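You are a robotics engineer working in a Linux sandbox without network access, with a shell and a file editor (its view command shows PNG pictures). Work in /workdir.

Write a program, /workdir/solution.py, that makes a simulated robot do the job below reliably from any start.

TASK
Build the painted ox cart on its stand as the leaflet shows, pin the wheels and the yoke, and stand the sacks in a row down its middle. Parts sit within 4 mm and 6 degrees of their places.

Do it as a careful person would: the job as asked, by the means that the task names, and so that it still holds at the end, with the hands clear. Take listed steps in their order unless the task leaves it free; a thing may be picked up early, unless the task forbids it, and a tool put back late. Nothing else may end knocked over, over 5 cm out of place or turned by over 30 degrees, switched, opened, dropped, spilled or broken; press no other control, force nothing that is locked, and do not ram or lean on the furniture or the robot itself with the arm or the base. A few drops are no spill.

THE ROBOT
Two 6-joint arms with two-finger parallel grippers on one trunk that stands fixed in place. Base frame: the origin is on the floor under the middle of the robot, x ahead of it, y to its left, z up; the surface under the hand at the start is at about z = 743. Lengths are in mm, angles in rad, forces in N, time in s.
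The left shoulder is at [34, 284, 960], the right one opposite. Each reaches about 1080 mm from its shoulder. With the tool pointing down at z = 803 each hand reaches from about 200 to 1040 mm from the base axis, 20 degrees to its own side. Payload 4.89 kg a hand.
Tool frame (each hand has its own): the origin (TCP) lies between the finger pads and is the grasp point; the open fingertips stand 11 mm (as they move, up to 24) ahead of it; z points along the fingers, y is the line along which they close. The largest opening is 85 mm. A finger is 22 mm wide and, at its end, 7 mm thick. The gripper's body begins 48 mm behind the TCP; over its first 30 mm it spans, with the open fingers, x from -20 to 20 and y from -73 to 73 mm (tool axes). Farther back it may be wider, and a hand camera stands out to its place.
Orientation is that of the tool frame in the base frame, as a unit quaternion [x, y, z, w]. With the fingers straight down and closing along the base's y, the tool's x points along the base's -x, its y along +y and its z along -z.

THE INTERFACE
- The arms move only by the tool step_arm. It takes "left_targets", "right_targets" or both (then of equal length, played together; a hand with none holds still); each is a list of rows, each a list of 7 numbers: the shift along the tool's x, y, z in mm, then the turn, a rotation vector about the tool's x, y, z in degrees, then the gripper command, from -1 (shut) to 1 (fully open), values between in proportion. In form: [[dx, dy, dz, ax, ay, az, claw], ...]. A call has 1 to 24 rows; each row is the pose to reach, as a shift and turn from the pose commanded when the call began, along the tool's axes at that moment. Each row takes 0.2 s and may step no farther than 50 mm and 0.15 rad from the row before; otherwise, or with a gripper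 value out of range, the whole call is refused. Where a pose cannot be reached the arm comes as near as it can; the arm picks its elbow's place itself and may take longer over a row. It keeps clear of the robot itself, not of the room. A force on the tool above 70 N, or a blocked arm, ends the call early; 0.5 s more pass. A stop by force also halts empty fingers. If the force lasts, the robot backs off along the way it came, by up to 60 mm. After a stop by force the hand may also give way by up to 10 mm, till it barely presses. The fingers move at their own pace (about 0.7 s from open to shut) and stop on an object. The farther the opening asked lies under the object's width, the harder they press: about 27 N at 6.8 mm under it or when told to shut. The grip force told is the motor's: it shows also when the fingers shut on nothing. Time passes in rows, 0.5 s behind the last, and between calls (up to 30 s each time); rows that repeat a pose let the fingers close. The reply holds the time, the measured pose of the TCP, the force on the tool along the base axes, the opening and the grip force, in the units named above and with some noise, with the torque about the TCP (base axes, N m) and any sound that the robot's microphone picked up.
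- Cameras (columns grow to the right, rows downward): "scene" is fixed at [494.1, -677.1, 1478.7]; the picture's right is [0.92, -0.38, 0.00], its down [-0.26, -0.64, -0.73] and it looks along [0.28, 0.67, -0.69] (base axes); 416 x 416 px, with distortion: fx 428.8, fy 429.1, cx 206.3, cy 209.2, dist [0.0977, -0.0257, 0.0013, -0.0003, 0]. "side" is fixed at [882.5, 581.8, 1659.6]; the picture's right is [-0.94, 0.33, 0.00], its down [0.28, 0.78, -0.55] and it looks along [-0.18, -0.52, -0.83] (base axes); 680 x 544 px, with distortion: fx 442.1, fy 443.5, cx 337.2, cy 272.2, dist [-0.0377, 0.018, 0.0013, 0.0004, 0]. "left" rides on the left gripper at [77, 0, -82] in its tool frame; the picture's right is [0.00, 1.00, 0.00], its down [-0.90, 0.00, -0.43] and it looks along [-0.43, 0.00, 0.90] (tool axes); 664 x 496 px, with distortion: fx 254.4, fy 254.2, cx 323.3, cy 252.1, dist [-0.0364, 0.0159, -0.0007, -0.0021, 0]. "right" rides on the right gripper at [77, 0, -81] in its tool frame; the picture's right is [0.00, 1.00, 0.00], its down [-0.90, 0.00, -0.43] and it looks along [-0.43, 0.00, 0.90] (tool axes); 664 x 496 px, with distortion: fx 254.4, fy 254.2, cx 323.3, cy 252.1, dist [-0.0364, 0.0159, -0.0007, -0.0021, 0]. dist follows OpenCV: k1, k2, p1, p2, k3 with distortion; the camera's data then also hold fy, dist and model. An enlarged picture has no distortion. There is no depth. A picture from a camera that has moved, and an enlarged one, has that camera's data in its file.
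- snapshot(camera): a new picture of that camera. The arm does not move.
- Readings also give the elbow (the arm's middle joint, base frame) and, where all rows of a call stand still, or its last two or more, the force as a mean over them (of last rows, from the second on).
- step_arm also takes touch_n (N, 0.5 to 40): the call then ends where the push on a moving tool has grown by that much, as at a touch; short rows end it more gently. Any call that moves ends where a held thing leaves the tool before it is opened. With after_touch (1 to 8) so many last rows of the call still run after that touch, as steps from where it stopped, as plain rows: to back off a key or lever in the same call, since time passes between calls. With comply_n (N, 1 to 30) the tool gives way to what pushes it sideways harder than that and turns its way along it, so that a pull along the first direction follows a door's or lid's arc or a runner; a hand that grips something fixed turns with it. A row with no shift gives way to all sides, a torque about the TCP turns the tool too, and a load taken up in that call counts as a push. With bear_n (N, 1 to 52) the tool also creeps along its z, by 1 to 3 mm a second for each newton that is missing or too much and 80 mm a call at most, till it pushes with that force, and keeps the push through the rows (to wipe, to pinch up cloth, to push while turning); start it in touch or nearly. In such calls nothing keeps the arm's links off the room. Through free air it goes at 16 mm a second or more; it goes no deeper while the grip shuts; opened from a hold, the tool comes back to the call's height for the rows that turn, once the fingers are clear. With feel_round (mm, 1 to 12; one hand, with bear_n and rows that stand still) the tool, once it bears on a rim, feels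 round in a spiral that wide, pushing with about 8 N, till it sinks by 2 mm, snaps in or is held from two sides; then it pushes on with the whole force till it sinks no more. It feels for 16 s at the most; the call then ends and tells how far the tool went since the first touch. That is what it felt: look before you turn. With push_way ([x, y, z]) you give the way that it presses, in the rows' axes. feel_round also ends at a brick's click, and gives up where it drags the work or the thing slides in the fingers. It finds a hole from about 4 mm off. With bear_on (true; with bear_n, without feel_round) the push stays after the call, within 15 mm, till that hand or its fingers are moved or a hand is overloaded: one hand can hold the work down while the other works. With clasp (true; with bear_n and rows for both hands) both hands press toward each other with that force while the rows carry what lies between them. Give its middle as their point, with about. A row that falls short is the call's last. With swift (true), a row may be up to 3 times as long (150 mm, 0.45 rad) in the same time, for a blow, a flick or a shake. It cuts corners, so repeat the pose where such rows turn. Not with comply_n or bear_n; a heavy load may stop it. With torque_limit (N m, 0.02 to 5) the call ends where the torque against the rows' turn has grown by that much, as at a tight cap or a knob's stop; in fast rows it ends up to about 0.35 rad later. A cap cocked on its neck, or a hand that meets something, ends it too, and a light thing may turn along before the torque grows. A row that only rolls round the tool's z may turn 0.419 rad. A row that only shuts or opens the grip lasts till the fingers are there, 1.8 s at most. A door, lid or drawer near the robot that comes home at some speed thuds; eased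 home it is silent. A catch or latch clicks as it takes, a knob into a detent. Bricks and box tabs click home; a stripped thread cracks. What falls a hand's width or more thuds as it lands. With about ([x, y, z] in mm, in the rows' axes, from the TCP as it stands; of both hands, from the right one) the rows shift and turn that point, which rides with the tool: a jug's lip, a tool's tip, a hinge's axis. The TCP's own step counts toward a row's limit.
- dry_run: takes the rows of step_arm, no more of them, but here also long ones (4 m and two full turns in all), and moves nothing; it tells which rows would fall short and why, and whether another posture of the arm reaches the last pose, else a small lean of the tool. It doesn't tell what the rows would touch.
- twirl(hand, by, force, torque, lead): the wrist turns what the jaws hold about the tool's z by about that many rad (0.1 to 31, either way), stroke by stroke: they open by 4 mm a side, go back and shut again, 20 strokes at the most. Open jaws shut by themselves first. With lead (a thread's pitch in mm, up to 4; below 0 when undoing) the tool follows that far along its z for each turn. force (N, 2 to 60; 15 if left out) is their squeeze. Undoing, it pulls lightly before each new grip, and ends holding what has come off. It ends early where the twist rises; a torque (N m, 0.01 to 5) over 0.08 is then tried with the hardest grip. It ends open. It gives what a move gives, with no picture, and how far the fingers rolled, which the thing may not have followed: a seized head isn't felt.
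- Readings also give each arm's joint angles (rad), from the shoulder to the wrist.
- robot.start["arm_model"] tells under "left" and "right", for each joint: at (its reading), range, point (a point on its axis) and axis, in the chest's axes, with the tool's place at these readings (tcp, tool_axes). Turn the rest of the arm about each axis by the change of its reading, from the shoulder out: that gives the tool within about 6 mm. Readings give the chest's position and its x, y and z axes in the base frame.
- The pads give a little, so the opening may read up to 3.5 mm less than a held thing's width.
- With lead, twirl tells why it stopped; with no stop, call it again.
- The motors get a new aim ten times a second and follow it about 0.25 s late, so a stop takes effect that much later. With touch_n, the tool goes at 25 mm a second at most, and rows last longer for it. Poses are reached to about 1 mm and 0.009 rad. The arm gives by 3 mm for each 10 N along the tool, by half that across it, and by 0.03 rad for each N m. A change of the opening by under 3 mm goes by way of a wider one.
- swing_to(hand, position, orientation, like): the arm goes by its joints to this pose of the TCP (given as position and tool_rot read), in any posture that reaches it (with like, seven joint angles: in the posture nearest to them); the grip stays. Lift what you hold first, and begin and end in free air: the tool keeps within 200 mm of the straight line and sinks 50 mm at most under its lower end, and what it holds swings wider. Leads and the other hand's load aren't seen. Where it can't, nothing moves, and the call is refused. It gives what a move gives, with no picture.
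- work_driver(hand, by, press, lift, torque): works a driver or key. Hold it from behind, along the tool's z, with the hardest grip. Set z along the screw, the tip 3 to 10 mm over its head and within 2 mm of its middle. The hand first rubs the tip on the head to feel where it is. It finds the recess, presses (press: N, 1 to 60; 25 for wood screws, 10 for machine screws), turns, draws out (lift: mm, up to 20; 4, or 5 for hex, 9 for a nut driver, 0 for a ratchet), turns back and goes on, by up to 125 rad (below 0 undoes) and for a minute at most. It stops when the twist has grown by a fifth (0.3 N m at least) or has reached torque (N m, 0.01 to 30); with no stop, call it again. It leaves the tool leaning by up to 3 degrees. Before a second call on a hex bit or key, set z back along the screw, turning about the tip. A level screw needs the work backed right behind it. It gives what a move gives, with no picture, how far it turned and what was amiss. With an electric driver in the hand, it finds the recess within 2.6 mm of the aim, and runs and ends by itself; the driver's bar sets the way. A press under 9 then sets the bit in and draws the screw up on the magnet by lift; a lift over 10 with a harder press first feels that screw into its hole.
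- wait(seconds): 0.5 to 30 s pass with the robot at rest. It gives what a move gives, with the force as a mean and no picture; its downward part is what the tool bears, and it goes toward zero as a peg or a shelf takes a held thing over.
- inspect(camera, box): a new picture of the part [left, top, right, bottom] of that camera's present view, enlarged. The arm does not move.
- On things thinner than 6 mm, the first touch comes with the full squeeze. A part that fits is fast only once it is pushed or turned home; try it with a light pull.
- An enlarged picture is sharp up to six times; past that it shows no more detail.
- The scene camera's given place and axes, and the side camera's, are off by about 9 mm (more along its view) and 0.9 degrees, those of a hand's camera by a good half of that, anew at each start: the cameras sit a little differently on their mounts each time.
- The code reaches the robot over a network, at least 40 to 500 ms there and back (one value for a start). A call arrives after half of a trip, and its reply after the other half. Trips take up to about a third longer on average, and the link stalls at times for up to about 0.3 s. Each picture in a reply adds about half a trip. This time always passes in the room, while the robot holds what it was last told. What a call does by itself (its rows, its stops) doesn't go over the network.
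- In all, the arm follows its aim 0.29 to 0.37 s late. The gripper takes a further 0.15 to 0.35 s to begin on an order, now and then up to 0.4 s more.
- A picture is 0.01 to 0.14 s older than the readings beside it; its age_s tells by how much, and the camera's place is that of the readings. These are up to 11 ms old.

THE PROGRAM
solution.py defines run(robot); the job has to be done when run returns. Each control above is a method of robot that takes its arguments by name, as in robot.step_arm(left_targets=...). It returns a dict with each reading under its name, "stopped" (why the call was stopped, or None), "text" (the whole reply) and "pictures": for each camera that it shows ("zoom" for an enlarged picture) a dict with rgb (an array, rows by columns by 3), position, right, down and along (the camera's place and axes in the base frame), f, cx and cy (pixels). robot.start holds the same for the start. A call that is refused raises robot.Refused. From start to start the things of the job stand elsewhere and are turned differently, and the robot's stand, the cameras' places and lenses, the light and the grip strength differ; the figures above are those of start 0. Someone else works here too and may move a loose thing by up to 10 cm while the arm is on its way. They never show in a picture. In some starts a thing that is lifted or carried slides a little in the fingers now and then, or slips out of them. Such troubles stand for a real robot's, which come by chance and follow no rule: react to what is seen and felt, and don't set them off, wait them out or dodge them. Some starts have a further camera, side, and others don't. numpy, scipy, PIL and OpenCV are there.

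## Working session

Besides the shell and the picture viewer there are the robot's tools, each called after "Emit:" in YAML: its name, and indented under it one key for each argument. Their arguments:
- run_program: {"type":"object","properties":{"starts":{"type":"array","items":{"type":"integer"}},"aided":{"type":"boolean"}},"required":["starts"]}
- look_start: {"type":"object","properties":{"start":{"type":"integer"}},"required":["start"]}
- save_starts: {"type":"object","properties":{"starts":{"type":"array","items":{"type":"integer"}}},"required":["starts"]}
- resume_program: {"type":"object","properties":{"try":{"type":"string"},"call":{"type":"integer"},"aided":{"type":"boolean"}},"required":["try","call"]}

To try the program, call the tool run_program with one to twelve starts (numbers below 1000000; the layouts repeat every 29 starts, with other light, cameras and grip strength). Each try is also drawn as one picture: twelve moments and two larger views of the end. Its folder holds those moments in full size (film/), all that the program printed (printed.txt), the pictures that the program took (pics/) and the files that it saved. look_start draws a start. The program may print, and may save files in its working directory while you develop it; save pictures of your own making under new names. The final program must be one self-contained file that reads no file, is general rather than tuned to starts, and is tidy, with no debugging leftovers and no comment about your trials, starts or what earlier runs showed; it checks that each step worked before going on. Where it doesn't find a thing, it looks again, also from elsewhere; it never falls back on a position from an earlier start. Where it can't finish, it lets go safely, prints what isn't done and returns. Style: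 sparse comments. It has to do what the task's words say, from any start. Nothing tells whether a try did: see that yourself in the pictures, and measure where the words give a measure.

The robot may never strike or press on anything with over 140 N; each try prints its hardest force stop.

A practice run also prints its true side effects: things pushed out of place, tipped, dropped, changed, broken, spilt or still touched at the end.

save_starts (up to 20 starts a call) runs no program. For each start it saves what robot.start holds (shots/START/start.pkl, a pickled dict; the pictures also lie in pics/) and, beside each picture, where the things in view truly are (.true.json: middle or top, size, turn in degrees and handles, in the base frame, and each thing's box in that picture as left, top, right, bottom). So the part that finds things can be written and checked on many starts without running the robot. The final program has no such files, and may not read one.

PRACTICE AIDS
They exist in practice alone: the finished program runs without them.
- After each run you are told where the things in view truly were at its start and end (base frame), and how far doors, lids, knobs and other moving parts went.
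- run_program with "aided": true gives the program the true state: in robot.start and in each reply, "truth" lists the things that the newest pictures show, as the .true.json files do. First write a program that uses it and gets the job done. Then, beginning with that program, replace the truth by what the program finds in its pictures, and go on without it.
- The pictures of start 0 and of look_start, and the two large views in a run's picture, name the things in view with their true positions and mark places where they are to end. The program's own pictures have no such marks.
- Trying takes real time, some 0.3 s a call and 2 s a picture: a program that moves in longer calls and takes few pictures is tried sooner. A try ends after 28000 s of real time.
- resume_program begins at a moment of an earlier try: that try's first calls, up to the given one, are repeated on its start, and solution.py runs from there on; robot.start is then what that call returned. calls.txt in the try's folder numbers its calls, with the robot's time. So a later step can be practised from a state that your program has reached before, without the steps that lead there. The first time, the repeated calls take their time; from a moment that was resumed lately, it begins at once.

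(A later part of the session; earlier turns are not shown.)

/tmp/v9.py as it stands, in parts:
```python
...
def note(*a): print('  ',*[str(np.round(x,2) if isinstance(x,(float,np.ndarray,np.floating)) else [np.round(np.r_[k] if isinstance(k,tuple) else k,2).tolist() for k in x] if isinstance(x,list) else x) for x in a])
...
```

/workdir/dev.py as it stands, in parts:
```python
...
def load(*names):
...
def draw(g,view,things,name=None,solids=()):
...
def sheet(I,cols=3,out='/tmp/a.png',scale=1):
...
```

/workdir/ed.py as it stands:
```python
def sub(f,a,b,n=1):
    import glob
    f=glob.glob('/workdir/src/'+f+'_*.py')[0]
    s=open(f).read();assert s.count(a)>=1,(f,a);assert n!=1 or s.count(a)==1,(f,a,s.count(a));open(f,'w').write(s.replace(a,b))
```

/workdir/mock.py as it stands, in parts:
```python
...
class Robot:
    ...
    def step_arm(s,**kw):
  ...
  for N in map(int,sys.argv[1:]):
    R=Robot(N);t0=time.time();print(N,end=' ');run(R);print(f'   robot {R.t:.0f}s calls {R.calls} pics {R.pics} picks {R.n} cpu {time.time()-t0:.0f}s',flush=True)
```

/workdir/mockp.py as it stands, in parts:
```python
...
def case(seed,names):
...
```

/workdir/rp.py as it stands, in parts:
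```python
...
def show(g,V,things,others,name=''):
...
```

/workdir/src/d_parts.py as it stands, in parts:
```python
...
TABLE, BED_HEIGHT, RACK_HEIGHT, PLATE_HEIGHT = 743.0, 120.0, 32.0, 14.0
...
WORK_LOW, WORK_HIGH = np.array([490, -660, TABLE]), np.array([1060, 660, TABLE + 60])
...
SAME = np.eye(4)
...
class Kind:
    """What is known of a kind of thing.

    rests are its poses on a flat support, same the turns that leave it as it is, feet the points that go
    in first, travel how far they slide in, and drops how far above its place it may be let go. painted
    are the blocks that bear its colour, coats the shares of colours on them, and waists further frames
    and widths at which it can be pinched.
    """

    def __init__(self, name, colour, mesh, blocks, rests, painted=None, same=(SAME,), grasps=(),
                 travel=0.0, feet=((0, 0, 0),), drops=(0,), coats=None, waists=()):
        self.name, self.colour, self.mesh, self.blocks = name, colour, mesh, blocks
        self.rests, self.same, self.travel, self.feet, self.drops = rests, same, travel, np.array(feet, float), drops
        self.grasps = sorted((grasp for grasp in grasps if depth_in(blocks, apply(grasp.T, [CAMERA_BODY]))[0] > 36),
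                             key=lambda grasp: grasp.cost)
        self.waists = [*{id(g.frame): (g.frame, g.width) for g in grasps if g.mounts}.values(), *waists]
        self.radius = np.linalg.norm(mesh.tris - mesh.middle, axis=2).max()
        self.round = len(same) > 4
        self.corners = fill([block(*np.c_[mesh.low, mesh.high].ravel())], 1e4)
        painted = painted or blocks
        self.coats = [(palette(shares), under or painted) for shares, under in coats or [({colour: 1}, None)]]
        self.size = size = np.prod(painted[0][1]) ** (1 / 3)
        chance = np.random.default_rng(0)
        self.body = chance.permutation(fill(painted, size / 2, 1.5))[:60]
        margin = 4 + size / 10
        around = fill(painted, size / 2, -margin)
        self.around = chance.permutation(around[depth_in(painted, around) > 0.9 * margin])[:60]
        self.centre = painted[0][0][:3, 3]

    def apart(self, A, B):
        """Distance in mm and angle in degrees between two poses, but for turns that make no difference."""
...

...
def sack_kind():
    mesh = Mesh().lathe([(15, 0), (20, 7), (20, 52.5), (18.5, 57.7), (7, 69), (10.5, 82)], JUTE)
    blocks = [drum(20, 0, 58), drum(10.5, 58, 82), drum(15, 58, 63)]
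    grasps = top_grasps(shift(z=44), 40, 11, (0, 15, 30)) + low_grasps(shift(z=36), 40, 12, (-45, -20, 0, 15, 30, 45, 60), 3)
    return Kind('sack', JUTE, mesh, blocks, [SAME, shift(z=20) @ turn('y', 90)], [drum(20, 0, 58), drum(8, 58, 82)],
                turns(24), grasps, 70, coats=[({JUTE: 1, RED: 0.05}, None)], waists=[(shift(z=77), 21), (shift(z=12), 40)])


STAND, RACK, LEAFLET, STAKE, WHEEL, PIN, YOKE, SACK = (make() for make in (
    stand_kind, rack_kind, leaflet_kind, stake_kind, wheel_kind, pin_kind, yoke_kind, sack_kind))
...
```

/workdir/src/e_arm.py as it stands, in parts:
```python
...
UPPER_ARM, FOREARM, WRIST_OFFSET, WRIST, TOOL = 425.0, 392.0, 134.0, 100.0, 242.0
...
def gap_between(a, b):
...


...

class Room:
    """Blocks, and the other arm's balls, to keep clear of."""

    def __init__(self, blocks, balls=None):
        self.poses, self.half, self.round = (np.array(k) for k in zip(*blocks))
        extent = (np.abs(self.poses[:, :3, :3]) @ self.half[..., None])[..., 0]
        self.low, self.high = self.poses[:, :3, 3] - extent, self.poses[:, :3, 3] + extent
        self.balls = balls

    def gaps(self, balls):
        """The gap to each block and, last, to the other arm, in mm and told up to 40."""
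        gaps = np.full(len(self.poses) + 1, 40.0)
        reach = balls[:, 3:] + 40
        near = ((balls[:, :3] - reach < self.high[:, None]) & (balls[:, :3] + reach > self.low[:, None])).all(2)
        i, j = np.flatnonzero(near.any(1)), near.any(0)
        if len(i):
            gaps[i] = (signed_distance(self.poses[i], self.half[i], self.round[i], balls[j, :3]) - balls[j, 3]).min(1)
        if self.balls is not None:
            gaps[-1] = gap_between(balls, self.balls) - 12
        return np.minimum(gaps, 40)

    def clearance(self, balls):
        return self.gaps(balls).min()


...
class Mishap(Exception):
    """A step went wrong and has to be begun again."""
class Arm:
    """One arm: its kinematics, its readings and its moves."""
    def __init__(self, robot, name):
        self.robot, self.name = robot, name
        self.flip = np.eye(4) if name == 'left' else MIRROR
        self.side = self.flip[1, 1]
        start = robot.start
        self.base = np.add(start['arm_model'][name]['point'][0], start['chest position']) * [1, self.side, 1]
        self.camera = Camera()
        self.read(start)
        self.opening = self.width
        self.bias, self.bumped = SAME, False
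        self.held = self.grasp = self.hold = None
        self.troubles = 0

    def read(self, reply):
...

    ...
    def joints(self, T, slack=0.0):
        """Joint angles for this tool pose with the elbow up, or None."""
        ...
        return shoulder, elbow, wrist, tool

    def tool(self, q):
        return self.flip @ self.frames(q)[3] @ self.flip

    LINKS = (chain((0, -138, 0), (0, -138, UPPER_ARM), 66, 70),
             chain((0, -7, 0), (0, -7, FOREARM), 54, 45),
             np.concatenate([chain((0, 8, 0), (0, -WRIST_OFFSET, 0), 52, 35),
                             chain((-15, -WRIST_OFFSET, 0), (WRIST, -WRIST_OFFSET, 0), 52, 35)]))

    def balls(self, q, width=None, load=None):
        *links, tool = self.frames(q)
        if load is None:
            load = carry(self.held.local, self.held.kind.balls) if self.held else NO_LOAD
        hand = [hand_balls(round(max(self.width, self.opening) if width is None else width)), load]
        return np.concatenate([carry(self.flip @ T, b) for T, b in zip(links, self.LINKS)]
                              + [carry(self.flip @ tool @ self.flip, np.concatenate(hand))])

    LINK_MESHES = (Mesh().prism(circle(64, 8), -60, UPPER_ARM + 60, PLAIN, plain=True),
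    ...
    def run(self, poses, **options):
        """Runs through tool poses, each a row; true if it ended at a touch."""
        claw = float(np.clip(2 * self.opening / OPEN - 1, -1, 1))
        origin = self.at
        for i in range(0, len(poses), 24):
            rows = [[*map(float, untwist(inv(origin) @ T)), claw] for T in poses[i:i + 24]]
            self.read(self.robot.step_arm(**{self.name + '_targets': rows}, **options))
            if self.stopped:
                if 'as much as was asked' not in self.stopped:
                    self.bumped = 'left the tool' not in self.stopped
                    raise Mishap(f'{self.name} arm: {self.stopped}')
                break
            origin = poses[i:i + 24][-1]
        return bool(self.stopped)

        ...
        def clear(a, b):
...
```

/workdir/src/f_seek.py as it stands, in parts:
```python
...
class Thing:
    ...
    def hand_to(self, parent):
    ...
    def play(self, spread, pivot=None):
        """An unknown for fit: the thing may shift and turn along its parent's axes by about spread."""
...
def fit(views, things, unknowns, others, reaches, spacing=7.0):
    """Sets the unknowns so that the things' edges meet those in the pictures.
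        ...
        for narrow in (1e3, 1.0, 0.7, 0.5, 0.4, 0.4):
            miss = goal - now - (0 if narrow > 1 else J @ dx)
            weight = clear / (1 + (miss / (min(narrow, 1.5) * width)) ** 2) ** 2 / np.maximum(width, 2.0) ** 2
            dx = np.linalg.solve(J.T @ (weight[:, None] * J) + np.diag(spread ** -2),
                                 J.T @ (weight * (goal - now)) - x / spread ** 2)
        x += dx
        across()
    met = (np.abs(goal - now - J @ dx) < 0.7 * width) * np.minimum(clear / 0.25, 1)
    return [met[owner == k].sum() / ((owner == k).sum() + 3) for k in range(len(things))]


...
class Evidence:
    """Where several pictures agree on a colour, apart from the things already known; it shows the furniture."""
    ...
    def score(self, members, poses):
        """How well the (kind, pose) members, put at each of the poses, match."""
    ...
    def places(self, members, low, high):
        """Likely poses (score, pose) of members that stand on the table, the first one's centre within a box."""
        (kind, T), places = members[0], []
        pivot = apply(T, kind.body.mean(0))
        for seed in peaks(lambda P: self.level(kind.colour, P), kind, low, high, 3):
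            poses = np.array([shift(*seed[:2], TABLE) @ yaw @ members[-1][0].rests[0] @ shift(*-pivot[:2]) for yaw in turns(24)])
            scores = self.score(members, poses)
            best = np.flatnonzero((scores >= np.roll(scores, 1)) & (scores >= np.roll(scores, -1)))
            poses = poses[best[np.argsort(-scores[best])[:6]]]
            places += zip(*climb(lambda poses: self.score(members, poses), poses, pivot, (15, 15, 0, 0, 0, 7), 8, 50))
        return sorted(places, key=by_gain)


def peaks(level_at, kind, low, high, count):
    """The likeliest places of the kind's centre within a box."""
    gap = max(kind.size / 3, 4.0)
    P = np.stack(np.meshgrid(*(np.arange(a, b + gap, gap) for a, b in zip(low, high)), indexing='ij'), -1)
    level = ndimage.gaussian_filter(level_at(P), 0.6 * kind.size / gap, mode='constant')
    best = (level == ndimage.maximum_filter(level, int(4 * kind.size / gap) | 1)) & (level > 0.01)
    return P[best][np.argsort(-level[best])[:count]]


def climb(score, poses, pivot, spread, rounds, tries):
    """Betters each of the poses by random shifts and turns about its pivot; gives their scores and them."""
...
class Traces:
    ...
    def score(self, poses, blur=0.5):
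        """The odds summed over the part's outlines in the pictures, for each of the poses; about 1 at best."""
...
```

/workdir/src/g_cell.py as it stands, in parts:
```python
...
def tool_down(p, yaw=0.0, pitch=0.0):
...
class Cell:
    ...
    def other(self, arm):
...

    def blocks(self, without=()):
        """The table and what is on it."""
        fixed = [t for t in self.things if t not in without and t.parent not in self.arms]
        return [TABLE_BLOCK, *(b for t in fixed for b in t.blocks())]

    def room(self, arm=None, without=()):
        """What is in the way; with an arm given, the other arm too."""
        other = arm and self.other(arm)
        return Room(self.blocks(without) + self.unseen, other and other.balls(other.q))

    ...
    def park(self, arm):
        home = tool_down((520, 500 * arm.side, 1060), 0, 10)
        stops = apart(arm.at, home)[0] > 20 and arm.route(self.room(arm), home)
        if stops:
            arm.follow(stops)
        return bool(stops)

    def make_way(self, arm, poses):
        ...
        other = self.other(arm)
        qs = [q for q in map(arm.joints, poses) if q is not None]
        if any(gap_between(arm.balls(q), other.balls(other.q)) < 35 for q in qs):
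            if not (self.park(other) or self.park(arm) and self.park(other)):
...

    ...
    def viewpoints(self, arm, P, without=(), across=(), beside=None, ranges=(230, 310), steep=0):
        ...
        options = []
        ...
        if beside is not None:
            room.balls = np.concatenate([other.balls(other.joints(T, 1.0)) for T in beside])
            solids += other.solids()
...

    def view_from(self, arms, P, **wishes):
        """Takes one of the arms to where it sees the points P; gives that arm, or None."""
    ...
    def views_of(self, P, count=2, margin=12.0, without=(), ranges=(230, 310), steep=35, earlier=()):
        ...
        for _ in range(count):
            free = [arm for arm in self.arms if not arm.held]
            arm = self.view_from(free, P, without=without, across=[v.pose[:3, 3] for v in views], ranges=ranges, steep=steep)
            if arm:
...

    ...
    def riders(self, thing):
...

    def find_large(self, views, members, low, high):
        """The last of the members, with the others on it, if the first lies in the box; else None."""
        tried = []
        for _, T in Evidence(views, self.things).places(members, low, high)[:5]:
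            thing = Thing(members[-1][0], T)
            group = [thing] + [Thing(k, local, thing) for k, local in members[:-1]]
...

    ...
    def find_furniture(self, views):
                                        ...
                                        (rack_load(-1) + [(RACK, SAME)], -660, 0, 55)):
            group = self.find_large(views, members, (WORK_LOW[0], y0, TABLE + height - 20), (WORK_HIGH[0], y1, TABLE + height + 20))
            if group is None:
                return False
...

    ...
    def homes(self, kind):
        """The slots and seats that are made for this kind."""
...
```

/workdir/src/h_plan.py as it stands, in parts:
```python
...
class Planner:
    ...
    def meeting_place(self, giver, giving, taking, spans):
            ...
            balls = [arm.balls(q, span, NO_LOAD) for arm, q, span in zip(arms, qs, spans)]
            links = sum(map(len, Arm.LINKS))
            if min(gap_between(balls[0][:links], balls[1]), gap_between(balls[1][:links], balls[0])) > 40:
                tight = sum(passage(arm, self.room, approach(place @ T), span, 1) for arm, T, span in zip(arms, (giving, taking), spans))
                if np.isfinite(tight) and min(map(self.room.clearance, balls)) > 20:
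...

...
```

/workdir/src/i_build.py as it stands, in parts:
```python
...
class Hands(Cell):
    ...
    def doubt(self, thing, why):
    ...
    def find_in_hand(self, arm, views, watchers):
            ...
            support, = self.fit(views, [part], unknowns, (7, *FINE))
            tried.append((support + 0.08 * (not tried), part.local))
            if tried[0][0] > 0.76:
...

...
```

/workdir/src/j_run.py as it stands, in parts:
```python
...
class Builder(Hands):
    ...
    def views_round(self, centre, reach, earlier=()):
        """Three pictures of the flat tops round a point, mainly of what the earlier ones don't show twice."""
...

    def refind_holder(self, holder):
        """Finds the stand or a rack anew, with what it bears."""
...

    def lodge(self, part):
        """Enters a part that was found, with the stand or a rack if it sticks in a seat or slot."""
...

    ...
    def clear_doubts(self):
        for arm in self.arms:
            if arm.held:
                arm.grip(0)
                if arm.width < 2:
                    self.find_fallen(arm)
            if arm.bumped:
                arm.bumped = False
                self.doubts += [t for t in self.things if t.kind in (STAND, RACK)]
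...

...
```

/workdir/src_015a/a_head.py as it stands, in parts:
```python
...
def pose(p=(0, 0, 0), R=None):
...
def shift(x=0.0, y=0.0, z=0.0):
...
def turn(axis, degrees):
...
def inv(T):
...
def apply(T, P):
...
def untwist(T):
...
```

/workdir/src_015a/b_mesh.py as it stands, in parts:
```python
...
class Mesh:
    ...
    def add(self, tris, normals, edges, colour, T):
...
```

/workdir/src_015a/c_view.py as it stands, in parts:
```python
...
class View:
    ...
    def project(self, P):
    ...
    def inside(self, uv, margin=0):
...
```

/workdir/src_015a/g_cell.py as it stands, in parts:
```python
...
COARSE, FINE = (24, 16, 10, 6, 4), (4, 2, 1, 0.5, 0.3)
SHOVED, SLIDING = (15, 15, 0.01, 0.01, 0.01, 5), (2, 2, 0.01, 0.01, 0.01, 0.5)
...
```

```bash
cd /workdir && ls runs | tail -30 | tr '\n' ' '; for r in runs/015_start{4,10,27,6} runs/013_start8; do echo $r; awk '/== /{k=$4} /insert|push/{ if (k=="wheel") print }' $r/notes.txt | cut -c1-190; done
```

```text
008_start0 009_start0 010_start0 010_start1 010_start11 010_start12 010_start2 010_start20 010_start21 010_start3 010_start5 010_start7 011_start0 012_start0 013_start1 013_start12 013_start5 013_start8 014_start2 014_start20 014_start21 014_start3 015_start0 015_start10 015_start18 015_start27 015_start4 015_start5 015_start6 015_start9 runs/015_start4
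259 569s insert 0 off [-0.64 0.33 -1.15 0.12 -0.14 0.03] short 16.2 True then [0.43 0.26 0.07 0.02 -0.25 -0.02] [-0.4 0 -2.1]
260 571s push 0.58 False [-0.9 -1.8 -0.5]
285 624s insert 0 off [-0.36 -0.73 -0.66 -0.19 -0.08 0.23] short 43 True then [-0.12 0.08 0.02 -0.16 -0.16 0.3] [0.5 -0.9 -1.1]
291 633s insert 1 off [0.06 0.03 -0.16 -0.27 -0.15 0.31] short 0.19 True then [0.08 0.02 -0.02 -0.09 0.1 0.13] [-0.3 0.8 -1.4]
runs/015_start10
260 518s insert 0 off [0.3 -0.83 -0.03 0.04 0.02 0.03] short 44 True then [-0.86 0.15 0.02 0.15 0.13 -0.01] [0 -0.5 -0.9]
265 524s insert 1 off [0.08 -0.18 -0.12 0.24 0.14 -0.05] short 45 True then [-0.05 0.69 0.02 0.31 0.18 -0.02] [-1 -0.5 -0.3]
271 530s insert 2 off [-0.85 -0.18 -0.46 0.24 0.14 -0.05] short 44 True then [-0.25 0.87 0.02 0.31 0.18 -0.02] [-0.1 -0.7 -0.2]
277 537s insert 3 off [-0.36 0.28 -0.16 0.24 0.14 -0.05] short 44 True then [-0.55 1.08 0.02 0.31 0.18 -0.02] [-0.5 -1.5 -0.6]
283 544s insert 4 off [-0.23 -1.23 -0.16 0.24 0.14 -0.05] short 46 True then [0.87 -1.11 0.02 0.24 0.14 -0.05] [0.2 -0.4 -0.4]
291 553s insert 5 off [-0.21 -0.41 -0.2 0.08 0.19 -0.09] short 44 True then [-0.04 0.45 0.03 0.15 0.23 -0.05] [-0.9 -0.9 -0.3]
297 560s insert 6 off [-0.06 0.3 -0.34 0.08 0.19 -0.09] short 44 True then [-1.04 1.04 0.03 0.15 0.23 -0.05] [-1.2 -0.7 -0.1]
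303 569s insert 7 off [-0.02 0.08 0.55 0.08 0.19 -0.09] short 0.1 True then [-0.2 0.98 0.03 0.05 0.26 -0.02] [-0.4 -1.2 -0.8]
327 611s insert 0 off [0.03 0.28 0.09 -0.15 0.04 0.02] short 45 False then [0.13 0.18 -0 -0.15 0.04 0.02] [-0.4 0.5 -1.1]
328 612s push 41 False [0.3 -0.2 -1.3]
329 613s push 41 False [0.1 -0.5 -0.5]
337 620s insert 1 off [0.46 0.73 0.69 -0.29 -0.13 -0.01] short 45 False then [0.16 0.94 0.02 -0.29 -0.13 -0.01] [0.5 -0.7 0.1]
338 621s push 45 False [-0.6 -0.2 -0.6]
339 622s push 45 False [0.4 -0.1 0]
343 627s insert 2 off [0.07 -0.14 0.21 0.15 -0.16 -0.06] short 44 False then [-0.31 -0.81 0.01 0.37 -0.16 0.01] [-1.5 1.4 -1.8]
344 628s push 41 False [-0.7 -0.8 -0.8]
345 629s push 41 False [-0.3 -0.2 -1.4]
351 636s insert 3 off [-0.42 0.18 0.16 0.19 -0.23 0.01] short 43 False then [0.01 0.04 0.02 0.26 -0.2 -0.02] [-0.2 -0.6 -0.4]
352 638s push 41 False [0.5 -0.9 -0.7]
353 638s push 40 False [-0.6 -0.1 -0.8]
359 646s insert 4 off [-0.1 -0.38 0.43 -0.37 0.42 -0.33] short 44 False then [-0.1 0.79 -0.04 -0.37 0.42 -0.33] [1.7 1.8 -1.3]
360 647s push 44 False [2.3 1.3 -0.5]
361 648s push 44 False [1.5 2.5 -0.2]
369 656s insert 5 off [-0.19 -0.92 0.11 -0.01 -0.12 0.28] short 40 False then [0.07 -0.65 0.03 0.02 -0.23 0.17] [-1 -0.9 -1.4]
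370 657s push 40 False [-0.8 0.7 -1.8]
371 658s push 38 False [-1.5 1.3 -3.1]
377 665s insert 6 off [-0.89 0.13 0.52 0.19 -0.12 -0.02] short 39 False then [0.65 -0.61 0 0.38 -0.05 -0.02] [-1.1 0.8 -0.2]
378 666s push 37 False [-0.8 0 -0.8]
379 667s push 37 False [-0.5 0.7 -1.2]
385 675s insert 7 off [0.44 -0.84 -0.18 -0.21 -0.19 -0.08] short 39 False then [0.09 -0.57 0.02 -0.17 -0.12 -0] [-0.9 -0.6 -1.8]
386 676s push 37 False [-0.2 -0.3 -1.2]
387 677s push 37 False [-0.3 -0.4 -0.6]
393 684s insert 8 off [0.45 0.18 0.23 -0.16 0.28 0.18] short 43 True then [0.59 0.32 -0.03 -0.42 0.35 0.05] [0.5 1.1 0.2]
412 717s insert 0 off [-0.52 -0 0.4 -0.11 -0.19 0.02] short 33 True then [0.33 0.45 0.01 0.07 -0.12 0.01] [-2 -1 -1.6]
413 721s push 9.36 True [-0.8 0 -0.5]
414 723s push 0.47 False [0.9 3.3 -0.3]
runs/015_start27
282 678s insert 0 off [-0.32 -0.26 0.43 -0.24 0.2 -0.1] short 0.17 True then [0.29 0.25 -0.05 -0.24 0.2 -0.1] [-0.3 -0.8 -1.6]
307 736s insert 0 off [0.3 0.44 -0.04 -0.2 0.03 -0.12] short 0.24 True then [0.25 0.11 0.03 -0.2 -0.19 -0.12] [-0.6 1.2 -0.3]
runs/015_start6
306 763s insert 0 off [-0.15 0.06 -0.17 0.45 0.09 0.17] short 12.63 True then [0.79 -0.14 0.03 0.45 -0.13 0.17] [-0.2 0 -2.3]
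307 766s push 0.83 True [1.1 0.7 0.9]
runs/013_start8
280 597s insert 0 off [0.26 -0.34 -0.88 0.1 0.08 0.02] short 0.14 False then [-0.17 -0.26 -0.01 -0.01 0.05 -0.01] [-1.4 2.9 -1.3] [0.06 0.01 -0.04]
308 656s insert 0 off [0.1 -0.19 -0.02 -0.08 0.21 -0.03] short 0.53 True then [0.31 0.15 -0.07 -0.19 0.25 -0.06] [0.3 -1.2 -0.2] [-0.03 -0.03 -0.01]
```

```bash
cd /workdir && cat wheels.py; cat drops.py; sed -n 1,60p src/c_view.py; sed -n 60,80p dev.py; cat st.py
```

```text
# ---- dev harness: on some starts only the wheels are done, and each is let fall on its hub first
_W={'done':[],'on':None}
_KEYS=(625.8, 540.5)
def _won(self): return any(abs(self.robot.start['left_position'][0]-k)<.3 for k in _KEYS)
_fill=Builder.fill
def _f(self,seat):
    if not _won(self): return _fill(self,seat)
    if seat.kind is WHEEL and seat not in _W['done']:
        self.doubts=[t for t in self.doubts if t.kind is not PIN]
        if not _fill(self,seat): note('FAILED SEAT',seat.kind.name)
    return True
Builder.fill=_f
_mount=Builder.mount
def _m(self,arm,seat):
    if _won(self) and seat not in _W['done']:
        _W['done'].append(seat)
        for p,yaw,spin in itertools.product(Planner(self,arm.held).places,turns(8),turns(24)):
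            T=pose(p+110*UP)@yaw@turn('y',104)@spin@inv(arm.held.local)
            if T[2,2]<-.4 and abs(T[2,1])<.2 and arm.joints(T) is not None:
                stops=self.way_to(arm,T)
                if stops:
                    arm.follow(stops);self.robot.step_arm(**{arm.name+'_targets':[[0,0,0,0,0,0,.5]]*2+[[0,0,-d,0,0,0,.5] for d in(30,60,90)]});arm.read(self.robot.wait(seconds=1));note('DROP',arm.held.centre)
                    raise Mishap('dropped on purpose')
    return _mount(self,arm,seat)
Builder.mount=_m
# ---- dev harness: lets parts fall on purpose, to test the recovery
_H={'rng':None,'due':False,'done':[]}
_SHARE={'stake':.4,'gate':.6,'side':.5,'wheel':.6,'pin':.5,'yoke':.8,'sack':.5}
_fill=Builder.fill
def _f(self,seat):
    if _H['rng'] is None: _H['rng']=np.random.default_rng(int(abs(self.robot.start['left_position'][0])*10))
    if seat in _H['done']: return True
    _H['done'].append(seat);_H['due']=_H['rng'].random()<_SHARE[seat.kind.name]
    if not _fill(self,seat): note('FAILED SEAT',seat.kind.name)
    return True
Builder.fill=_f
_follow=Arm.follow
def _fo(self,stops):
    if not(self.held and _H['due']): return _follow(self,stops)
    _H['due']=False
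    qs=[q for a,b in zip(stops,stops[1:]) for q in self.between(a,b,24,6.5)];k=int(_H['rng'].uniform(0,1)*len(qs))+1
    poses=[self.tool(q) for q in (qs+qs[-1:]*4)[:k+3]]
    if len(poses)>12: self.run(poses[:-12]);poses=poses[-12:]
    o=self.at;claw=min(2*(self.width+22)/OPEN-1,1)
    rows=[[*map(float,untwist(inv(o)@T)),claw if i>=len(poses)-4 else -1] for i,T in enumerate(poses)]
    self.read(self.robot.step_arm(**{self.name+'_targets':rows}));note('DROP',self.held.kind.name,k,len(qs),self.held.centre)
    raise Mishap('dropped on purpose')
Arm.follow=_fo
# ---------------------------------------------------------------- pictures

PLAIN, HOLE, LINE, ORANGE, YELLOW, RED, BLUE, GREEN, BRASS, TAN, JUTE, PAINTED, PAPER, GREY, MAROON = range(15)
# hue from, hue to, least saturation, most saturation, least brightness
TINTS = {ORANGE: (2, 24, 0.42, 2, 60), YELLOW: (36, 56, 0.5, 2, 35), RED: (-20, 15, 0.4, 2, 25),
         BLUE: (205, 235, 0.33, 2, 25), GREEN: (110, 175, 0.22, 2, 20), BRASS: (33, 52, 0.43, 2, 30),
         TAN: (20, 37, 0.18, 0.62, 30), JUTE: (26, 42, 0.2, 0.56, 30), PAPER: (20, 60, 0.06, 0.36, 70)}
# per cent of red and green in a colour at its palest and at its fullest, and their scatter
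STREAKS = {GREY: (32, 33.2, 35, 33.2, 0.9), PAPER: (33.7, 33.7, 36.6, 33.4, 0.8), TAN: (37.7, 33.4, 42.4, 33.1, 0.8),
           JUTE: (37.5, 33.9, 42.8, 34.1, 0.8), ORANGE: (46, 28, 65, 27, 1.1), MAROON: (35, 30.5, 52, 27.8, 1.0),
           RED: (38, 29.5, 75, 17, 1.6), YELLOW: (42, 37.7, 52.5, 40.5, 1.7), BRASS: (41.3, 37.4, 57.4, 37, 1.4),
           GREEN: (31, 36.5, 21, 47, 1.3), BLUE: (34, 31.5, 11, 29, 1.7)}
NOMINAL_MOUNT = pose((77, 0, -81.5), (turn('y', -25.45) @ turn('z', 90))[:3, :3])


def palette(shares, odd=0.04):
    """How likely each mixture of red and green is on a surface with these shares of colours."""
    grid = np.indices((100, 100)).reshape(2, -1).T + 0.5
    total = np.full(len(grid), odd / 3000)
    for colour, share in shares.items():
        *ends, scatter = STREAKS[colour]
        density = ((1 + distance.cdist(grid, np.linspace(ends[:2], ends[2:], 30), 'sqeuclidean') / (2 * scatter) ** 2) ** -3).sum(1)
        total += share * density / density.sum()
    return total.astype(np.float32)


class View:
    """A picture without distortion, with the camera's given pose."""

    def __init__(self, picture, camera):
        rgb = np.ascontiguousarray(picture['rgb'])
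        self.f, self.centre = float(picture['f']), np.array([picture['cx'], picture['cy']], float)
        self.size = np.array(rgb.shape[1::-1])
        if picture.get('dist') is not None:
            K = np.array([[self.f, 0, self.centre[0]], [0, picture.get('fy', self.f), self.centre[1]], [0, 0, 1]])
            square = K.copy()
            square[1, 1] = self.f
            maps = cv2.initUndistortRectifyMap(K, np.array(picture['dist'], float), None, square,
                                               tuple(self.size), cv2.CV_32FC1)
            rgb = cv2.remap(rgb, *maps, cv2.INTER_CUBIC, borderMode=cv2.BORDER_REPLICATE)
        self.rgb = rgb.astype(np.float32)
        axes = np.c_[picture['right'], picture['down'], picture['along']]
        self.given = pose(picture['position'], Rotation.from_matrix(axes).as_matrix())
        self.camera = camera
        self.blockers = []
        self.maps = {}

    @property
    def pose(self):
        return self.camera.offset @ self.given @ self.camera.error

    def pixels(self, local):
        return self.centre + self.f * local[..., :2] / np.maximum(local[..., 2:], 1.0)

    def project(self, P):
        return self.pixels(apply(inv(self.pose), P))

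    def inside(self, uv, margin=0):
        return np.all((uv > margin) & (uv < self.size - 1 - margin), -1)

def replies(D,decode=True):
    import cv2
    out=[]
    for name in sorted(glob.glob(D+'/replies*.pkl')):
        f=open(name,'rb')
        while True:
            try: n,kw,r=pickle.load(f)
            except EOFError: break
            if decode:
                for p in r['pictures'].values(): p['rgb']=cv2.imdecode(p['rgb'],1)
            out.append((n,kw,r))
    return out
class Replay:
    class Refused(Exception): pass
    class End(BaseException): pass
    def __init__(s,D,stop=10**9): s.log=replies(D);s.start=s.log[0][2];s.n=0;s.stop=stop
    def __getattr__(s,name):
        def call(**kw):
            s.n+=1
            if s.n>=min(len(s.log),s.stop): raise Replay.End('end of log')
            if s.log[s.n][0]!=name: raise Replay.End(f'call {s.n}: {name} but log has {s.log[s.n][0]}')
"""st.py [start:call ...] : run the present search on saved cases (all unique ones without arguments)"""
from dev import *; load(); from sd import case
g=globals()
def note(*a):
    if VERBOSE: print(*[np.round(x,2) if isinstance(x,(float,np.ndarray,list,np.floating)) else x for x in a])
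def one(s,n,pic=None):
    C,k,V,D=case(g,s,n);t0=time.time();F=C.search(*D['args']);dt=time.time()-t0
    def err(T): return min([(round(np.linalg.norm(apply(T,k.mesh.middle)-t['centre']),1),round(abs(angle(T[:3,2],UP)-t['tilt']))) for t in D['tr']],default=('?','?'))
    f=lambda L:' '.join('%s/%s'%err(T) for T in L) or '-'
    if pic is not None: pic+=[draw(g,v,[(k.mesh,t.at) for t in F[:1]],f'{s}:{n}',[(t.kind.mesh,t.at) for t in C.things]) for v in (V+V+V)[:3]]
    ok=lambda L:bool(L) and D['tr'] and err(L[0])[0]<3.5 and err(L[0])[1]<10
    new=[t.at for t in F]
    return bool(ok(new)),bool(ok(D['found'])),f"{s}:{n} {k.name} {'c' if D['guess'] is not None else 'w'}{len(V)} new {f(new)} | old {f(D['found'])} | {dt:.0f}s"
if __name__=='__main__':
  if sys.argv[1]=='all':
    rows=pickle.load(open('search_index.pkl','rb'));seen={};todo=[]
    for r in rows:
        t=r['tr'][-1] if r['tr'] else None
        if t is None or len(sys.argv)>3 and r['kind'] not in sys.argv[3]: continue
        key=(r['f'].split('/')[1],r['kind'],tuple(np.round(np.array(t['centre'])/30)),r['close'],r['nv']>3)
        if key not in seen: seen[key]=1;todo.append((key[0][9:],r['f'][-8:-4]))
    part=int(sys.argv[2]);tot=np.zeros(3,int)
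    for s,n in todo[part::2]:
        a,b,l=one(s,n);tot+=(a,b,1)
        if not a: print(l,flush=True)
    print('new, old, all',tot)
  else:
    VERBOSE=True;I=[]
    for a in sys.argv[1:]: print(one(*a.split(':'),I)[2])
    sheet(I,3,scale=.6)
```

```bash
cd /workdir && cp -r src src_015b && cat > /tmp/e1.py <<'EOF'
from ed import sub
# arms apart
sub('e', '''class Room:
    """Blocks, and the other arm's balls, to keep clear of."""
''', '''def padded(balls):
    """An arm's balls, its links thickened by the room that the robot itself keeps round them."""
    return balls + np.outer(np.arange(len(balls)) < Arm.LINK_BALLS, (0, 0, 0, 18))


class Room:
    """Blocks, and the other arm's balls, to keep clear of."""
''')
sub('e', "gaps[-1] = gap_between(balls, self.balls) - 12", "gaps[-1] = gap_between(padded(balls), self.balls) - 12")
sub('e', '''(WRIST, -WRIST_OFFSET, 0), 52, 35)]))
''', '''(WRIST, -WRIST_OFFSET, 0), 52, 35)]))
    LINK_BALLS = sum(map(len, LINKS))
''')
sub('e', '''            self.read(self.robot.step_arm(**{self.name + '_targets': rows}, **options))
            if self.stopped:
                if 'as much as was asked' not in self.stopped:
                    self.bumped = 'left the tool' not in self.stopped
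                    raise Mishap(f'{self.name} arm: {self.stopped}')
                break
            origin = poses[i:i + 24][-1]
''', '''            reply = self.robot.step_arm(**{self.name + '_targets': rows}, **options)
            self.read(reply)
            if self.stopped:
                if 'as much as was asked' not in self.stopped:
                    self.bumped = 'left the tool' not in self.stopped
                    raise Mishap(f'{self.name} arm: {self.stopped}')
                break
            origin = poses[i:i + 24][-1]
            if 'would meet' in reply['text'] and apart(self.at, origin)[0] > 3:
                self.hindered = True
                raise Mishap(f'the {self.name} arm is hindered by the other')
''')
sub('e', "self.bias, self.bumped = SAME, False", "self.bias, self.bumped, self.hindered = SAME, False, False")
sub('g', "other and other.balls(other.q))", "other and padded(other.balls(other.q)))")
sub('g', "if any(gap_between(arm.balls(q), other.balls(other.q)) < 35 for q in qs):", "if any(self.room(arm).gaps(arm.balls(q))[-1] < 20 for q in qs):")
sub('g', "np.concatenate([other.balls(other.joints(T, 1.0)) for T in beside])", "np.concatenate([padded(other.balls(other.joints(T, 1.0))) for T in beside])")
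sub('g', '''        home = tool_down((520, 500 * arm.side, 1060), 0, 10)
''', '''        home = tool_down((690, 520 * arm.side, 1020) if arm.held else (520, 500 * arm.side, 1060), 0, 10)
''')
sub('g', '''        for arm in self.arms:
            self.park(self.other(arm))
            for x, y''', '''        for arm in self.free_arms():
            self.park(self.other(arm))
            for x, y''')
sub('g', '''            free = [arm for arm in self.arms if not arm.held]
            arm = self.view_from(free, P,''', '''            arm = self.view_from(self.free_arms(), P,''')
sub('g', '''    def blocks(self, without=()):''', '''    def free_arms(self):
        return [arm for arm in self.arms if not arm.held]

    def blocks(self, without=()):''')
sub('h', '''            links = sum(map(len, Arm.LINKS))
            if min(gap_between(balls[0][:links], balls[1]), gap_between(balls[1][:links], balls[0])) > 40:
''', '''            if min(gap_between(padded(a)[:Arm.LINK_BALLS], padded(b)) for a, b in (balls, balls[::-1])) > 24:
''')
sub('j', '''            if arm.bumped:
''', '''            if arm.hindered:
                arm.hindered = False
                self.park(self.other(arm))
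            if arm.bumped:
''')
# twins
sub('i', "            tried.append((support + 0.08 * (not tried), part.local))", "            tried.append((support + 0.08 * (not tried) - 0.1 * (len(tried) >= len(starts)), part.local))")
# sack clarity
sub('d', "coats=None, waists=()):", "coats=None, waists=(), clarity=1.0):")
sub('d', "self.name, self.colour, self.mesh, self.blocks = name, colour, mesh, blocks", "self.name, self.colour, self.mesh, self.blocks, self.clarity = name, colour, mesh, blocks, clarity")
sub('d', "waists=[(shift(z=77), 21), (shift(z=12), 40)])", "waists=[(shift(z=77), 21), (shift(z=12), 40)], clarity=0.8)")
sub('d', '''and waists further frames
    and widths at which it can be pinched.''', '''waists further frames
    and widths at which it can be pinched, and clarity how well its edges show.''')
sub('f', "    return [met[owner == k].sum() / ((owner == k).sum() + 3) for k in range(len(things))]", "    return [met[owner == k].sum() / ((owner == k).sum() + 3) / thing.kind.clarity for k, thing in enumerate(things)]")
# refind
sub('f', '''        return sorted(places, key=by_gain)

''', '''        return sorted(places, key=by_gain)

    def pushed(self, members, T):
        """Likely poses (score, pose) of members that were at T and have been pushed along the table."""
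        pivot, steps = members[-1][0].centre, range(-120, 121, 15)
        poses = np.array([shift(x, y) @ T @ pose(pivot) @ turn('z', yaw) @ pose(-pivot)
                          for x, y, yaw in itertools.product(steps, steps, range(-30, 31, 10))])
        best = poses[np.argsort(-self.score(members, poses))[:5]]
        return sorted(zip(*climb(lambda poses: self.score(members, poses), best, pivot, (8, 8, 0, 0, 0, 5), 6, 40)), key=by_gain)

''')
sub('g', '''    def find_large(self, views, members, low, high):
        """The last of the members, with the others on it, if the first lies in the box; else None."""
        tried = []
        for _, T in Evidence(views, self.things).places(members, low, high)[:5]:
''', '''    def find_large(self, views, members, places):
        """The last of the members, with the others on it, at the best of the places; or None."""
        tried = []
        for _, T in places[:5]:
''')
sub('g', '''            group = self.find_large(views, members, (WORK_LOW[0], y0, TABLE + height - 20), (WORK_HIGH[0], y1, TABLE + height + 20))
''', '''            low, high = (WORK_LOW[0], y0, TABLE + height - 20), (WORK_HIGH[0], y1, TABLE + height + 20)
            group = self.find_large(views, members, Evidence(views, self.things).places(members, low, high))
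''')
s=open('src/j_run.py').read()
a=s.index('    def refind_holder');b=s.index('    def lodge')
s=s[:a]+'''    def locate(self, holder, views):
        """Finds the stand or a rack in the pictures, where it was or pushed aside; true if it is there."""
        group, start = [holder, *self.riders(holder)], holder.local

        def settles():
            self.fit(views, group, [holder.play((8, 8, 0.01, 0.01, 0.01, 3))], COARSE[1:])
            support = self.fit(views, group, [holder.play(SLIDING)], (4, 2, 1.5))
            note('locate', holder.kind.name, support, untwist(inv(start) @ holder.local)[[0, 1, 5]])  #dev
            return np.mean(sorted(support)[-2:]) > 0.62 and support[0] > 0.45

        if settles():
            return True
        members = [(t.kind, t.local) for t in group[:0:-1]] + [(holder.kind, SAME)]
        everything, self.things = self.things, [t for t in self.things if t not in group]
        found = self.find_large(views, members, Evidence(views, self.things).pushed(members[-7:], start))
        self.things, holder.local = everything, found[0].local if found else start
        if found and settles():
            return True
        holder.local = start
        return False

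    def refind_holder(self, holder):
        """Finds the stand or a rack anew, with what it bears."""
        middle, views = apply(holder.at, holder.kind.mesh.middle), []
        for reach in (180, 260):
            views += self.views_round(middle, reach, views)
            if self.locate(holder, views):
                return
        raise self.doubt(holder, f'the {holder.kind.name} is not found')

'''+s[b:]
open('src/j_run.py','w').write(s)
EOF
./py /tmp/e1.py; cat sd.py; ls runs/015_start*/search_* runs/014_start2/search_* | wc -l;  ls runs/015_start*/search_*
```

```text
"""saved searches: restore and draw. sd.py start call"""
from dev import *
def case(g,start,n,run='014'):
    D=pickle.load(open(f'runs/{run}_start{start}/search_{int(n):04d}.pkl','rb'));K={k.name:k for k in g.values() if isinstance(k,g['Kind'])};V=[]
    import cv2
    for d in D['views']:
        v=g['View'].__new__(g['View']);v.rgb,v.f,v.centre,v.size,v.given=cv2.imdecode(d['rgb'],1).astype(np.float32),d['f'],d['centre'],d['size'],d['pose'];v.camera=g['Camera']();v.camera.white=d['white'];v.maps={};v.blockers=[];v.arm=d['arm']
        for m,T in d['blockers']:
            M=g["Mesh"]();M.__dict__.update(m);v.blockers.append((M,T))
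        V.append(v)
    C=g['Cell'].__new__(g['Cell']);C.things=[g['Thing'](K[n],T) for n,T,h in D['things']];C.stand=C.things[0];C.arms=[]
    C.seats=[g['Thing'](K[n],T,C.stand) for n,T in D['seats']];kind=K[D['kind']]
    known=[t.at[:3,:3]@kind.mesh.middle+t.at[:3,3] for t in C.things if t.kind is kind]
    D['tr']=[t for t in {tuple(np.round(np.array(t['centre'])/3)):t for t in D['truth']}.values() if all(np.linalg.norm(c-t['centre'])>7 for c in known) and np.all(t['centre']>D['low']-10) and np.all(t['centre']<D['high']+10)]
    D['args']=(kind,V,D['low'],D['high'],D['count'],D['least'],D['guess'] is not None and g['Thing'](kind,D['guess']) or None)
    return C,kind,V,D
if __name__=='__main__':
    load();g=globals();I=[]
    for a in sys.argv[1:]:
        s,n=a.split(':');C,k,V,D=case(g,s,n);print(a,D['tr'],[(apply(T,k.mesh.middle),T[:3,2]) for T in D['found']])
        I+=[draw(g,v,[(k.mesh,T) for T in D['found'][:1]],a,[(t.kind.mesh,t.at) for t in C.things]) for v in V[:3]]
    sheet(I,3,scale=.8)
123
runs/015_start18/search_0630.pkl
runs/015_start18/search_0638.pkl
runs/015_start18/search_0658.pkl
runs/015_start27/search_0348.pkl
runs/015_start27/search_0351.pkl
runs/015_start27/search_0372.pkl
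runs/015_start27/search_0427.pkl
runs/015_start27/search_0575.pkl
runs/015_start6/search_0096.pkl
runs/015_start6/search_0103.pkl
```

```bash
cd /workdir && cat > /tmp/e2.py <<'EOF'
from ed import sub
sub('g', '''        other = self.other(arm)
        qs = [q for q in map(arm.joints, poses) if q is not None]
        if any(self.room(arm).gaps(arm.balls(q))[-1] < 20 for q in qs):''','''        other, room = self.other(arm), self.room(arm)
        if any(room.gaps(arm.balls(q))[-1] < 20 for q in map(arm.joints, poses) if q is not None):''')
EOF
./py /tmp/e2.py; cat > /tmp/loc.py <<'EOF'
from dev import *; load(); from sd import case
g=globals();LOG=[]
def note(*a): LOG.append([np.round(x,2).tolist() if isinstance(x,(list,np.ndarray)) else x for x in a])
rng=np.random.default_rng(int(sys.argv[1]));files=sorted(glob.glob('runs/01[45]_start*/search_*.pkl'));rng.shuffle(files);n=0;seen=set()
for f in files:
    run,s=f.split('/')[1].split('_start');C,k,V,D=case(g,s,f[-8:-4],run)
    if D['guess'] is not None or len(V)>6: continue
    C.__class__=Builder;C.unseen=[]
    H=[t for t in C.things if t.kind in (STAND,RACK)]
    for t in C.things:
        if t.kind not in (STAND,RACK,LEAFLET):
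            if any(s_.kind is t.kind and t.kind.apart(t.at,s_.at)[0]<4 for s_ in C.seats): t.hand_to(C.stand)
            else:
                for h in C.homes(t.kind):
                    if h.parent.kind is RACK and t.kind.apart(t.at,h.at)[0]<5: t.hand_to(h.parent)
    for h in H:
        m=apply(h.at,h.kind.mesh.middle);key=(run,s,H.index(h),len(C.riders(h)))
        if sum(v.inside(v.project(m[None]),40)[0] for v in V)<3 or key in seen: continue
        seen.add(key);true=h.local;a=rng.uniform(0,360);r=rng.uniform(10,100);LOG.clear()
        h.local=pose(m+r*turn('z',a)[:3,0])@turn('z',rng.uniform(-15,15))@pose(-m)@true;t0=time.time();ok=C.locate(h,V)
        e=apart(h.local,true);print(f[5:],h.kind.name,len(C.riders(h)),len(V),round(r),ok,np.round(e,1),f'{time.time()-t0:.0f}s',[(l[0],np.round(l[2][:1]+[np.mean(sorted(l[2])[-2:])],2)) if l[0]=='locate' else l[1] for l in LOG],flush=True);h.local=true;n+=1
    if n>=int(sys.argv[2]): break
EOF
(./py /tmp/loc.py 0 16 > /tmp/l0.txt 2>&1 &  ./py /tmp/loc.py 1 16 > /tmp/l1.txt 2>&1; wait); cat /tmp/l0.txt /tmp/l1.txt | sed 's/array//g;s/search_//' | cut -c1-200
```

```text
014_start2/1067.pkl stand 15 3 62 True [0.6 0. ] 6s [('locate', ([0.2 , 0.38])), [0.48, 0.89, 0.89, 0.89, 0.89], ('locate', ([0.82, 0.94]))]
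014_start2/0630.pkl rack 0 3 78 False [64.4 11.7] 1s [('locate', ([0.18, 0.18])), [0.31, 0.32, 0.32, 0.64, 0.66], ('locate', ([0.61, 0.61]))]
014_start20/1765.pkl stand 13 3 47 True [0.3 0. ] 5s [('locate', ([0.23, 0.37])), [0.37, 0.37, 0.39, 0.73, 0.73], ('locate', ([0.84, 0.92]))]
014_start20/1765.pkl rack 0 3 63 True [9.2 0.6] 1s [('locate', ([0.2, 0.2])), [0.3, 0.32, 0.35, 0.35, 0.97], ('locate', ([0.94, 0.94]))]
014_start21/0644.pkl stand 7 3 52 True [1.2 0.3] 3s [('locate', ([0.26, 0.32])), [0.8, 0.8, 0.8, 0.8, 0.8], ('locate', ([0.78, 0.82]))]
014_start21/0644.pkl rack 2 3 73 True [1.2 0.1] 1s [('locate', ([0.31, 0.21])), [0.48, 0.91, 0.91, 0.91, 0.91], ('locate', ([0.85, 0.77]))]
014_start2/0167.pkl stand 2 3 97 True [1. 0.] 2s [('locate', ([0.18, 0.29])), [0.45, 0.6, 0.94, 0.94, 0.95], ('locate', ([0.83, 0.89]))]
014_start2/0167.pkl rack 3 3 86 True [0.7 0.3] 1s [('locate', ([0.35, 0.35])), [0.92, 0.93, 0.93, 0.93, 0.93], ('locate', ([0.93, 0.92]))]
014_start20/0306.pkl stand 5 3 33 True [0.7 0.1] 3s [('locate', ([0.28, 0.34])), [0.39, 0.39, 0.49, 0.88, 0.88], ('locate', ([0.87, 0.92]))]
014_start20/0306.pkl rack 3 3 86 True [0.3 0.1] 1s [('locate', ([0.13, 0.26])), [0.89, 0.89, 0.89, 0.89, 0.9], ('locate', ([0.94, 0.94]))]
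014_start20/0659.pkl stand 9 3 62 True [1.  0.1] 4s [('locate', ([0.2 , 0.36])), [0.87, 0.88, 0.88, 0.88, 0.88], ('locate', ([0.8 , 0.91]))]
014_start2/1494.pkl rack 0 3 45 True [0.5 0.1] 1s [('locate', ([0.24, 0.24])), [0.95, 0.96, 0.96, 0.96, 0.96], ('locate', ([0.93, 0.93]))]
014_start21/0204.pkl rack 4 3 91 True [0.2 0.2] 2s [('locate', ([0.17, 0.18])), [0.43, 0.46, 0.9, 0.9, 0.9], ('locate', ([0.85, 0.86]))]
014_start21/1881.pkl stand 12 3 67 False [75.2  8.7] 3s [('locate', ([0.15, 0.3 ])), [0.2, 0.23, 0.23, 0.29, 0.41]]
015_start18/0630.pkl rack 5 3 27 True [0.4 0. ] 2s [('locate', ([0.2 , 0.52])), [0.9, 0.9, 0.9, 0.9, 0.9], ('locate', ([0.97, 0.97]))]
014_start21/0397.pkl stand 6 3 83 True [2.  0.1] 3s [('locate', ([0.26, 0.26])), [0.62, 0.84, 0.84, 0.84, 0.84], ('locate', ([0.79, 0.81]))]
014_start20/1206.pkl stand 9 3 88 True [0.8 0.4] 3s [('locate', ([0.31, 0.34])), [0.74, 0.74, 0.74, 0.74, 0.75], ('locate', ([0.79, 0.88]))]
014_start20/1206.pkl rack 0 3 50 True [1.1 0.1] 1s [('locate', ([0.48, 0.48])), [0.36, 0.36, 0.77, 0.94, 0.94], ('locate', ([0.89, 0.89]))]
014_start21/0580.pkl stand 7 3 38 True [0.9 0.1] 3s [('locate', ([0.26, 0.42])), [0.42, 0.84, 0.84, 0.84, 0.84], ('locate', ([0.83, 0.85]))]
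014_start21/1739.pkl stand 11 3 45 False [46.2  1. ] 4s [('locate', ([0.29, 0.32])), [0.29, 0.36, 0.36, 0.4, 0.41]]
014_start20/1822.pkl rack 0 3 35 True [8.8 0.6] 1s [('locate', ([0.13, 0.13])), [0.3, 0.33, 0.64, 0.97, 0.97], ('locate', ([0.92, 0.92]))]
014_start21/0771.pkl rack 2 3 82 True [1.1 0. ] 1s [('locate', ([0.41, 0.28])), [0.28, 0.91, 0.91, 0.91, 0.91], ('locate', ([0.87, 0.88]))]
015_start18/0638.pkl rack 5 6 88 True [0.2 0. ] 4s [('locate', ([0.12, 0.23])), [0.37, 0.45, 0.93, 0.93, 0.93], ('locate', ([0.93, 0.93]))]
014_start21/0204.pkl rack 4 3 45 True [0.2 0.2] 2s [('locate', ([0.13, 0.26])), [0.66, 0.9, 0.9, 0.9, 0.9], ('locate', ([0.84, 0.85]))]
014_start3/0620.pkl stand 6 3 62 True [0.3 0.1] 3s [('locate', ([0.21, 0.32])), [0.86, 0.86, 0.86, 0.86, 0.86], ('locate', ([0.77, 0.9 ]))]
014_start3/0620.pkl rack 2 3 60 True [0.3 0.1] 1s [('locate', ([0.53, 0.36])), [0.59, 0.95, 0.95, 0.95, 0.95], ('locate', ([0.93, 0.89]))]
014_start2/0940.pkl stand 14 3 87 True [1.1 0.2] 5s [('locate', ([0.23, 0.32])), [0.4, 0.45, 0.85, 0.85, 0.85], ('locate', ([0.87, 0.93]))]
014_start20/0121.pkl stand 2 3 92 True [0.5 0.1] 1s [('locate', ([0.23, 0.24])), [0.46, 0.67, 0.89, 0.9, 0.9], ('locate', ([0.83, 0.89]))]
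014_start20/0121.pkl rack 3 3 38 True [0.8 0.1] 1s [('locate', ([0.5 , 0.42])), [0.9, 0.9, 0.9, 0.9, 0.9], ('locate', ([0.9 , 0.88]))]
014_start21/1468.pkl rack 1 3 93 True [0.5 0.2] 1s [('locate', ([0.18, 0.15])), [0.31, 0.45, 0.47, 0.95, 0.95], ('locate', ([0.91, 0.74]))]
014_start20/0306.pkl stand 5 3 75 True [0.7 0.1] 2s [('locate', ([0.19, 0.35])), [0.88, 0.88, 0.88, 0.88, 0.88], ('locate', ([0.87, 0.92]))]
014_start20/0306.pkl rack 3 3 97 True [0.3 0.1] 2s [('locate', ([0.24, 0.28])), [0.89, 0.89, 0.89, 0.9, 0.9], ('locate', ([0.94, 0.94]))]
```

```bash
cd /workdir && cat > /tmp/l2.py <<'EOF'
from dev import *; load(); from sd import case
g=globals();I=[]
for a in ('21:1881','21:1739'):
    s,n=a.split(':');C,k,V,D=case(g,s,n)
    I+=[draw(g,v,[(t.kind.mesh,t.at) for t in C.things],a) for v in V[:3]]
sheet(I,3,scale=.7)
EOF
./py /tmp/l2.py
```

```text
(no output)
```

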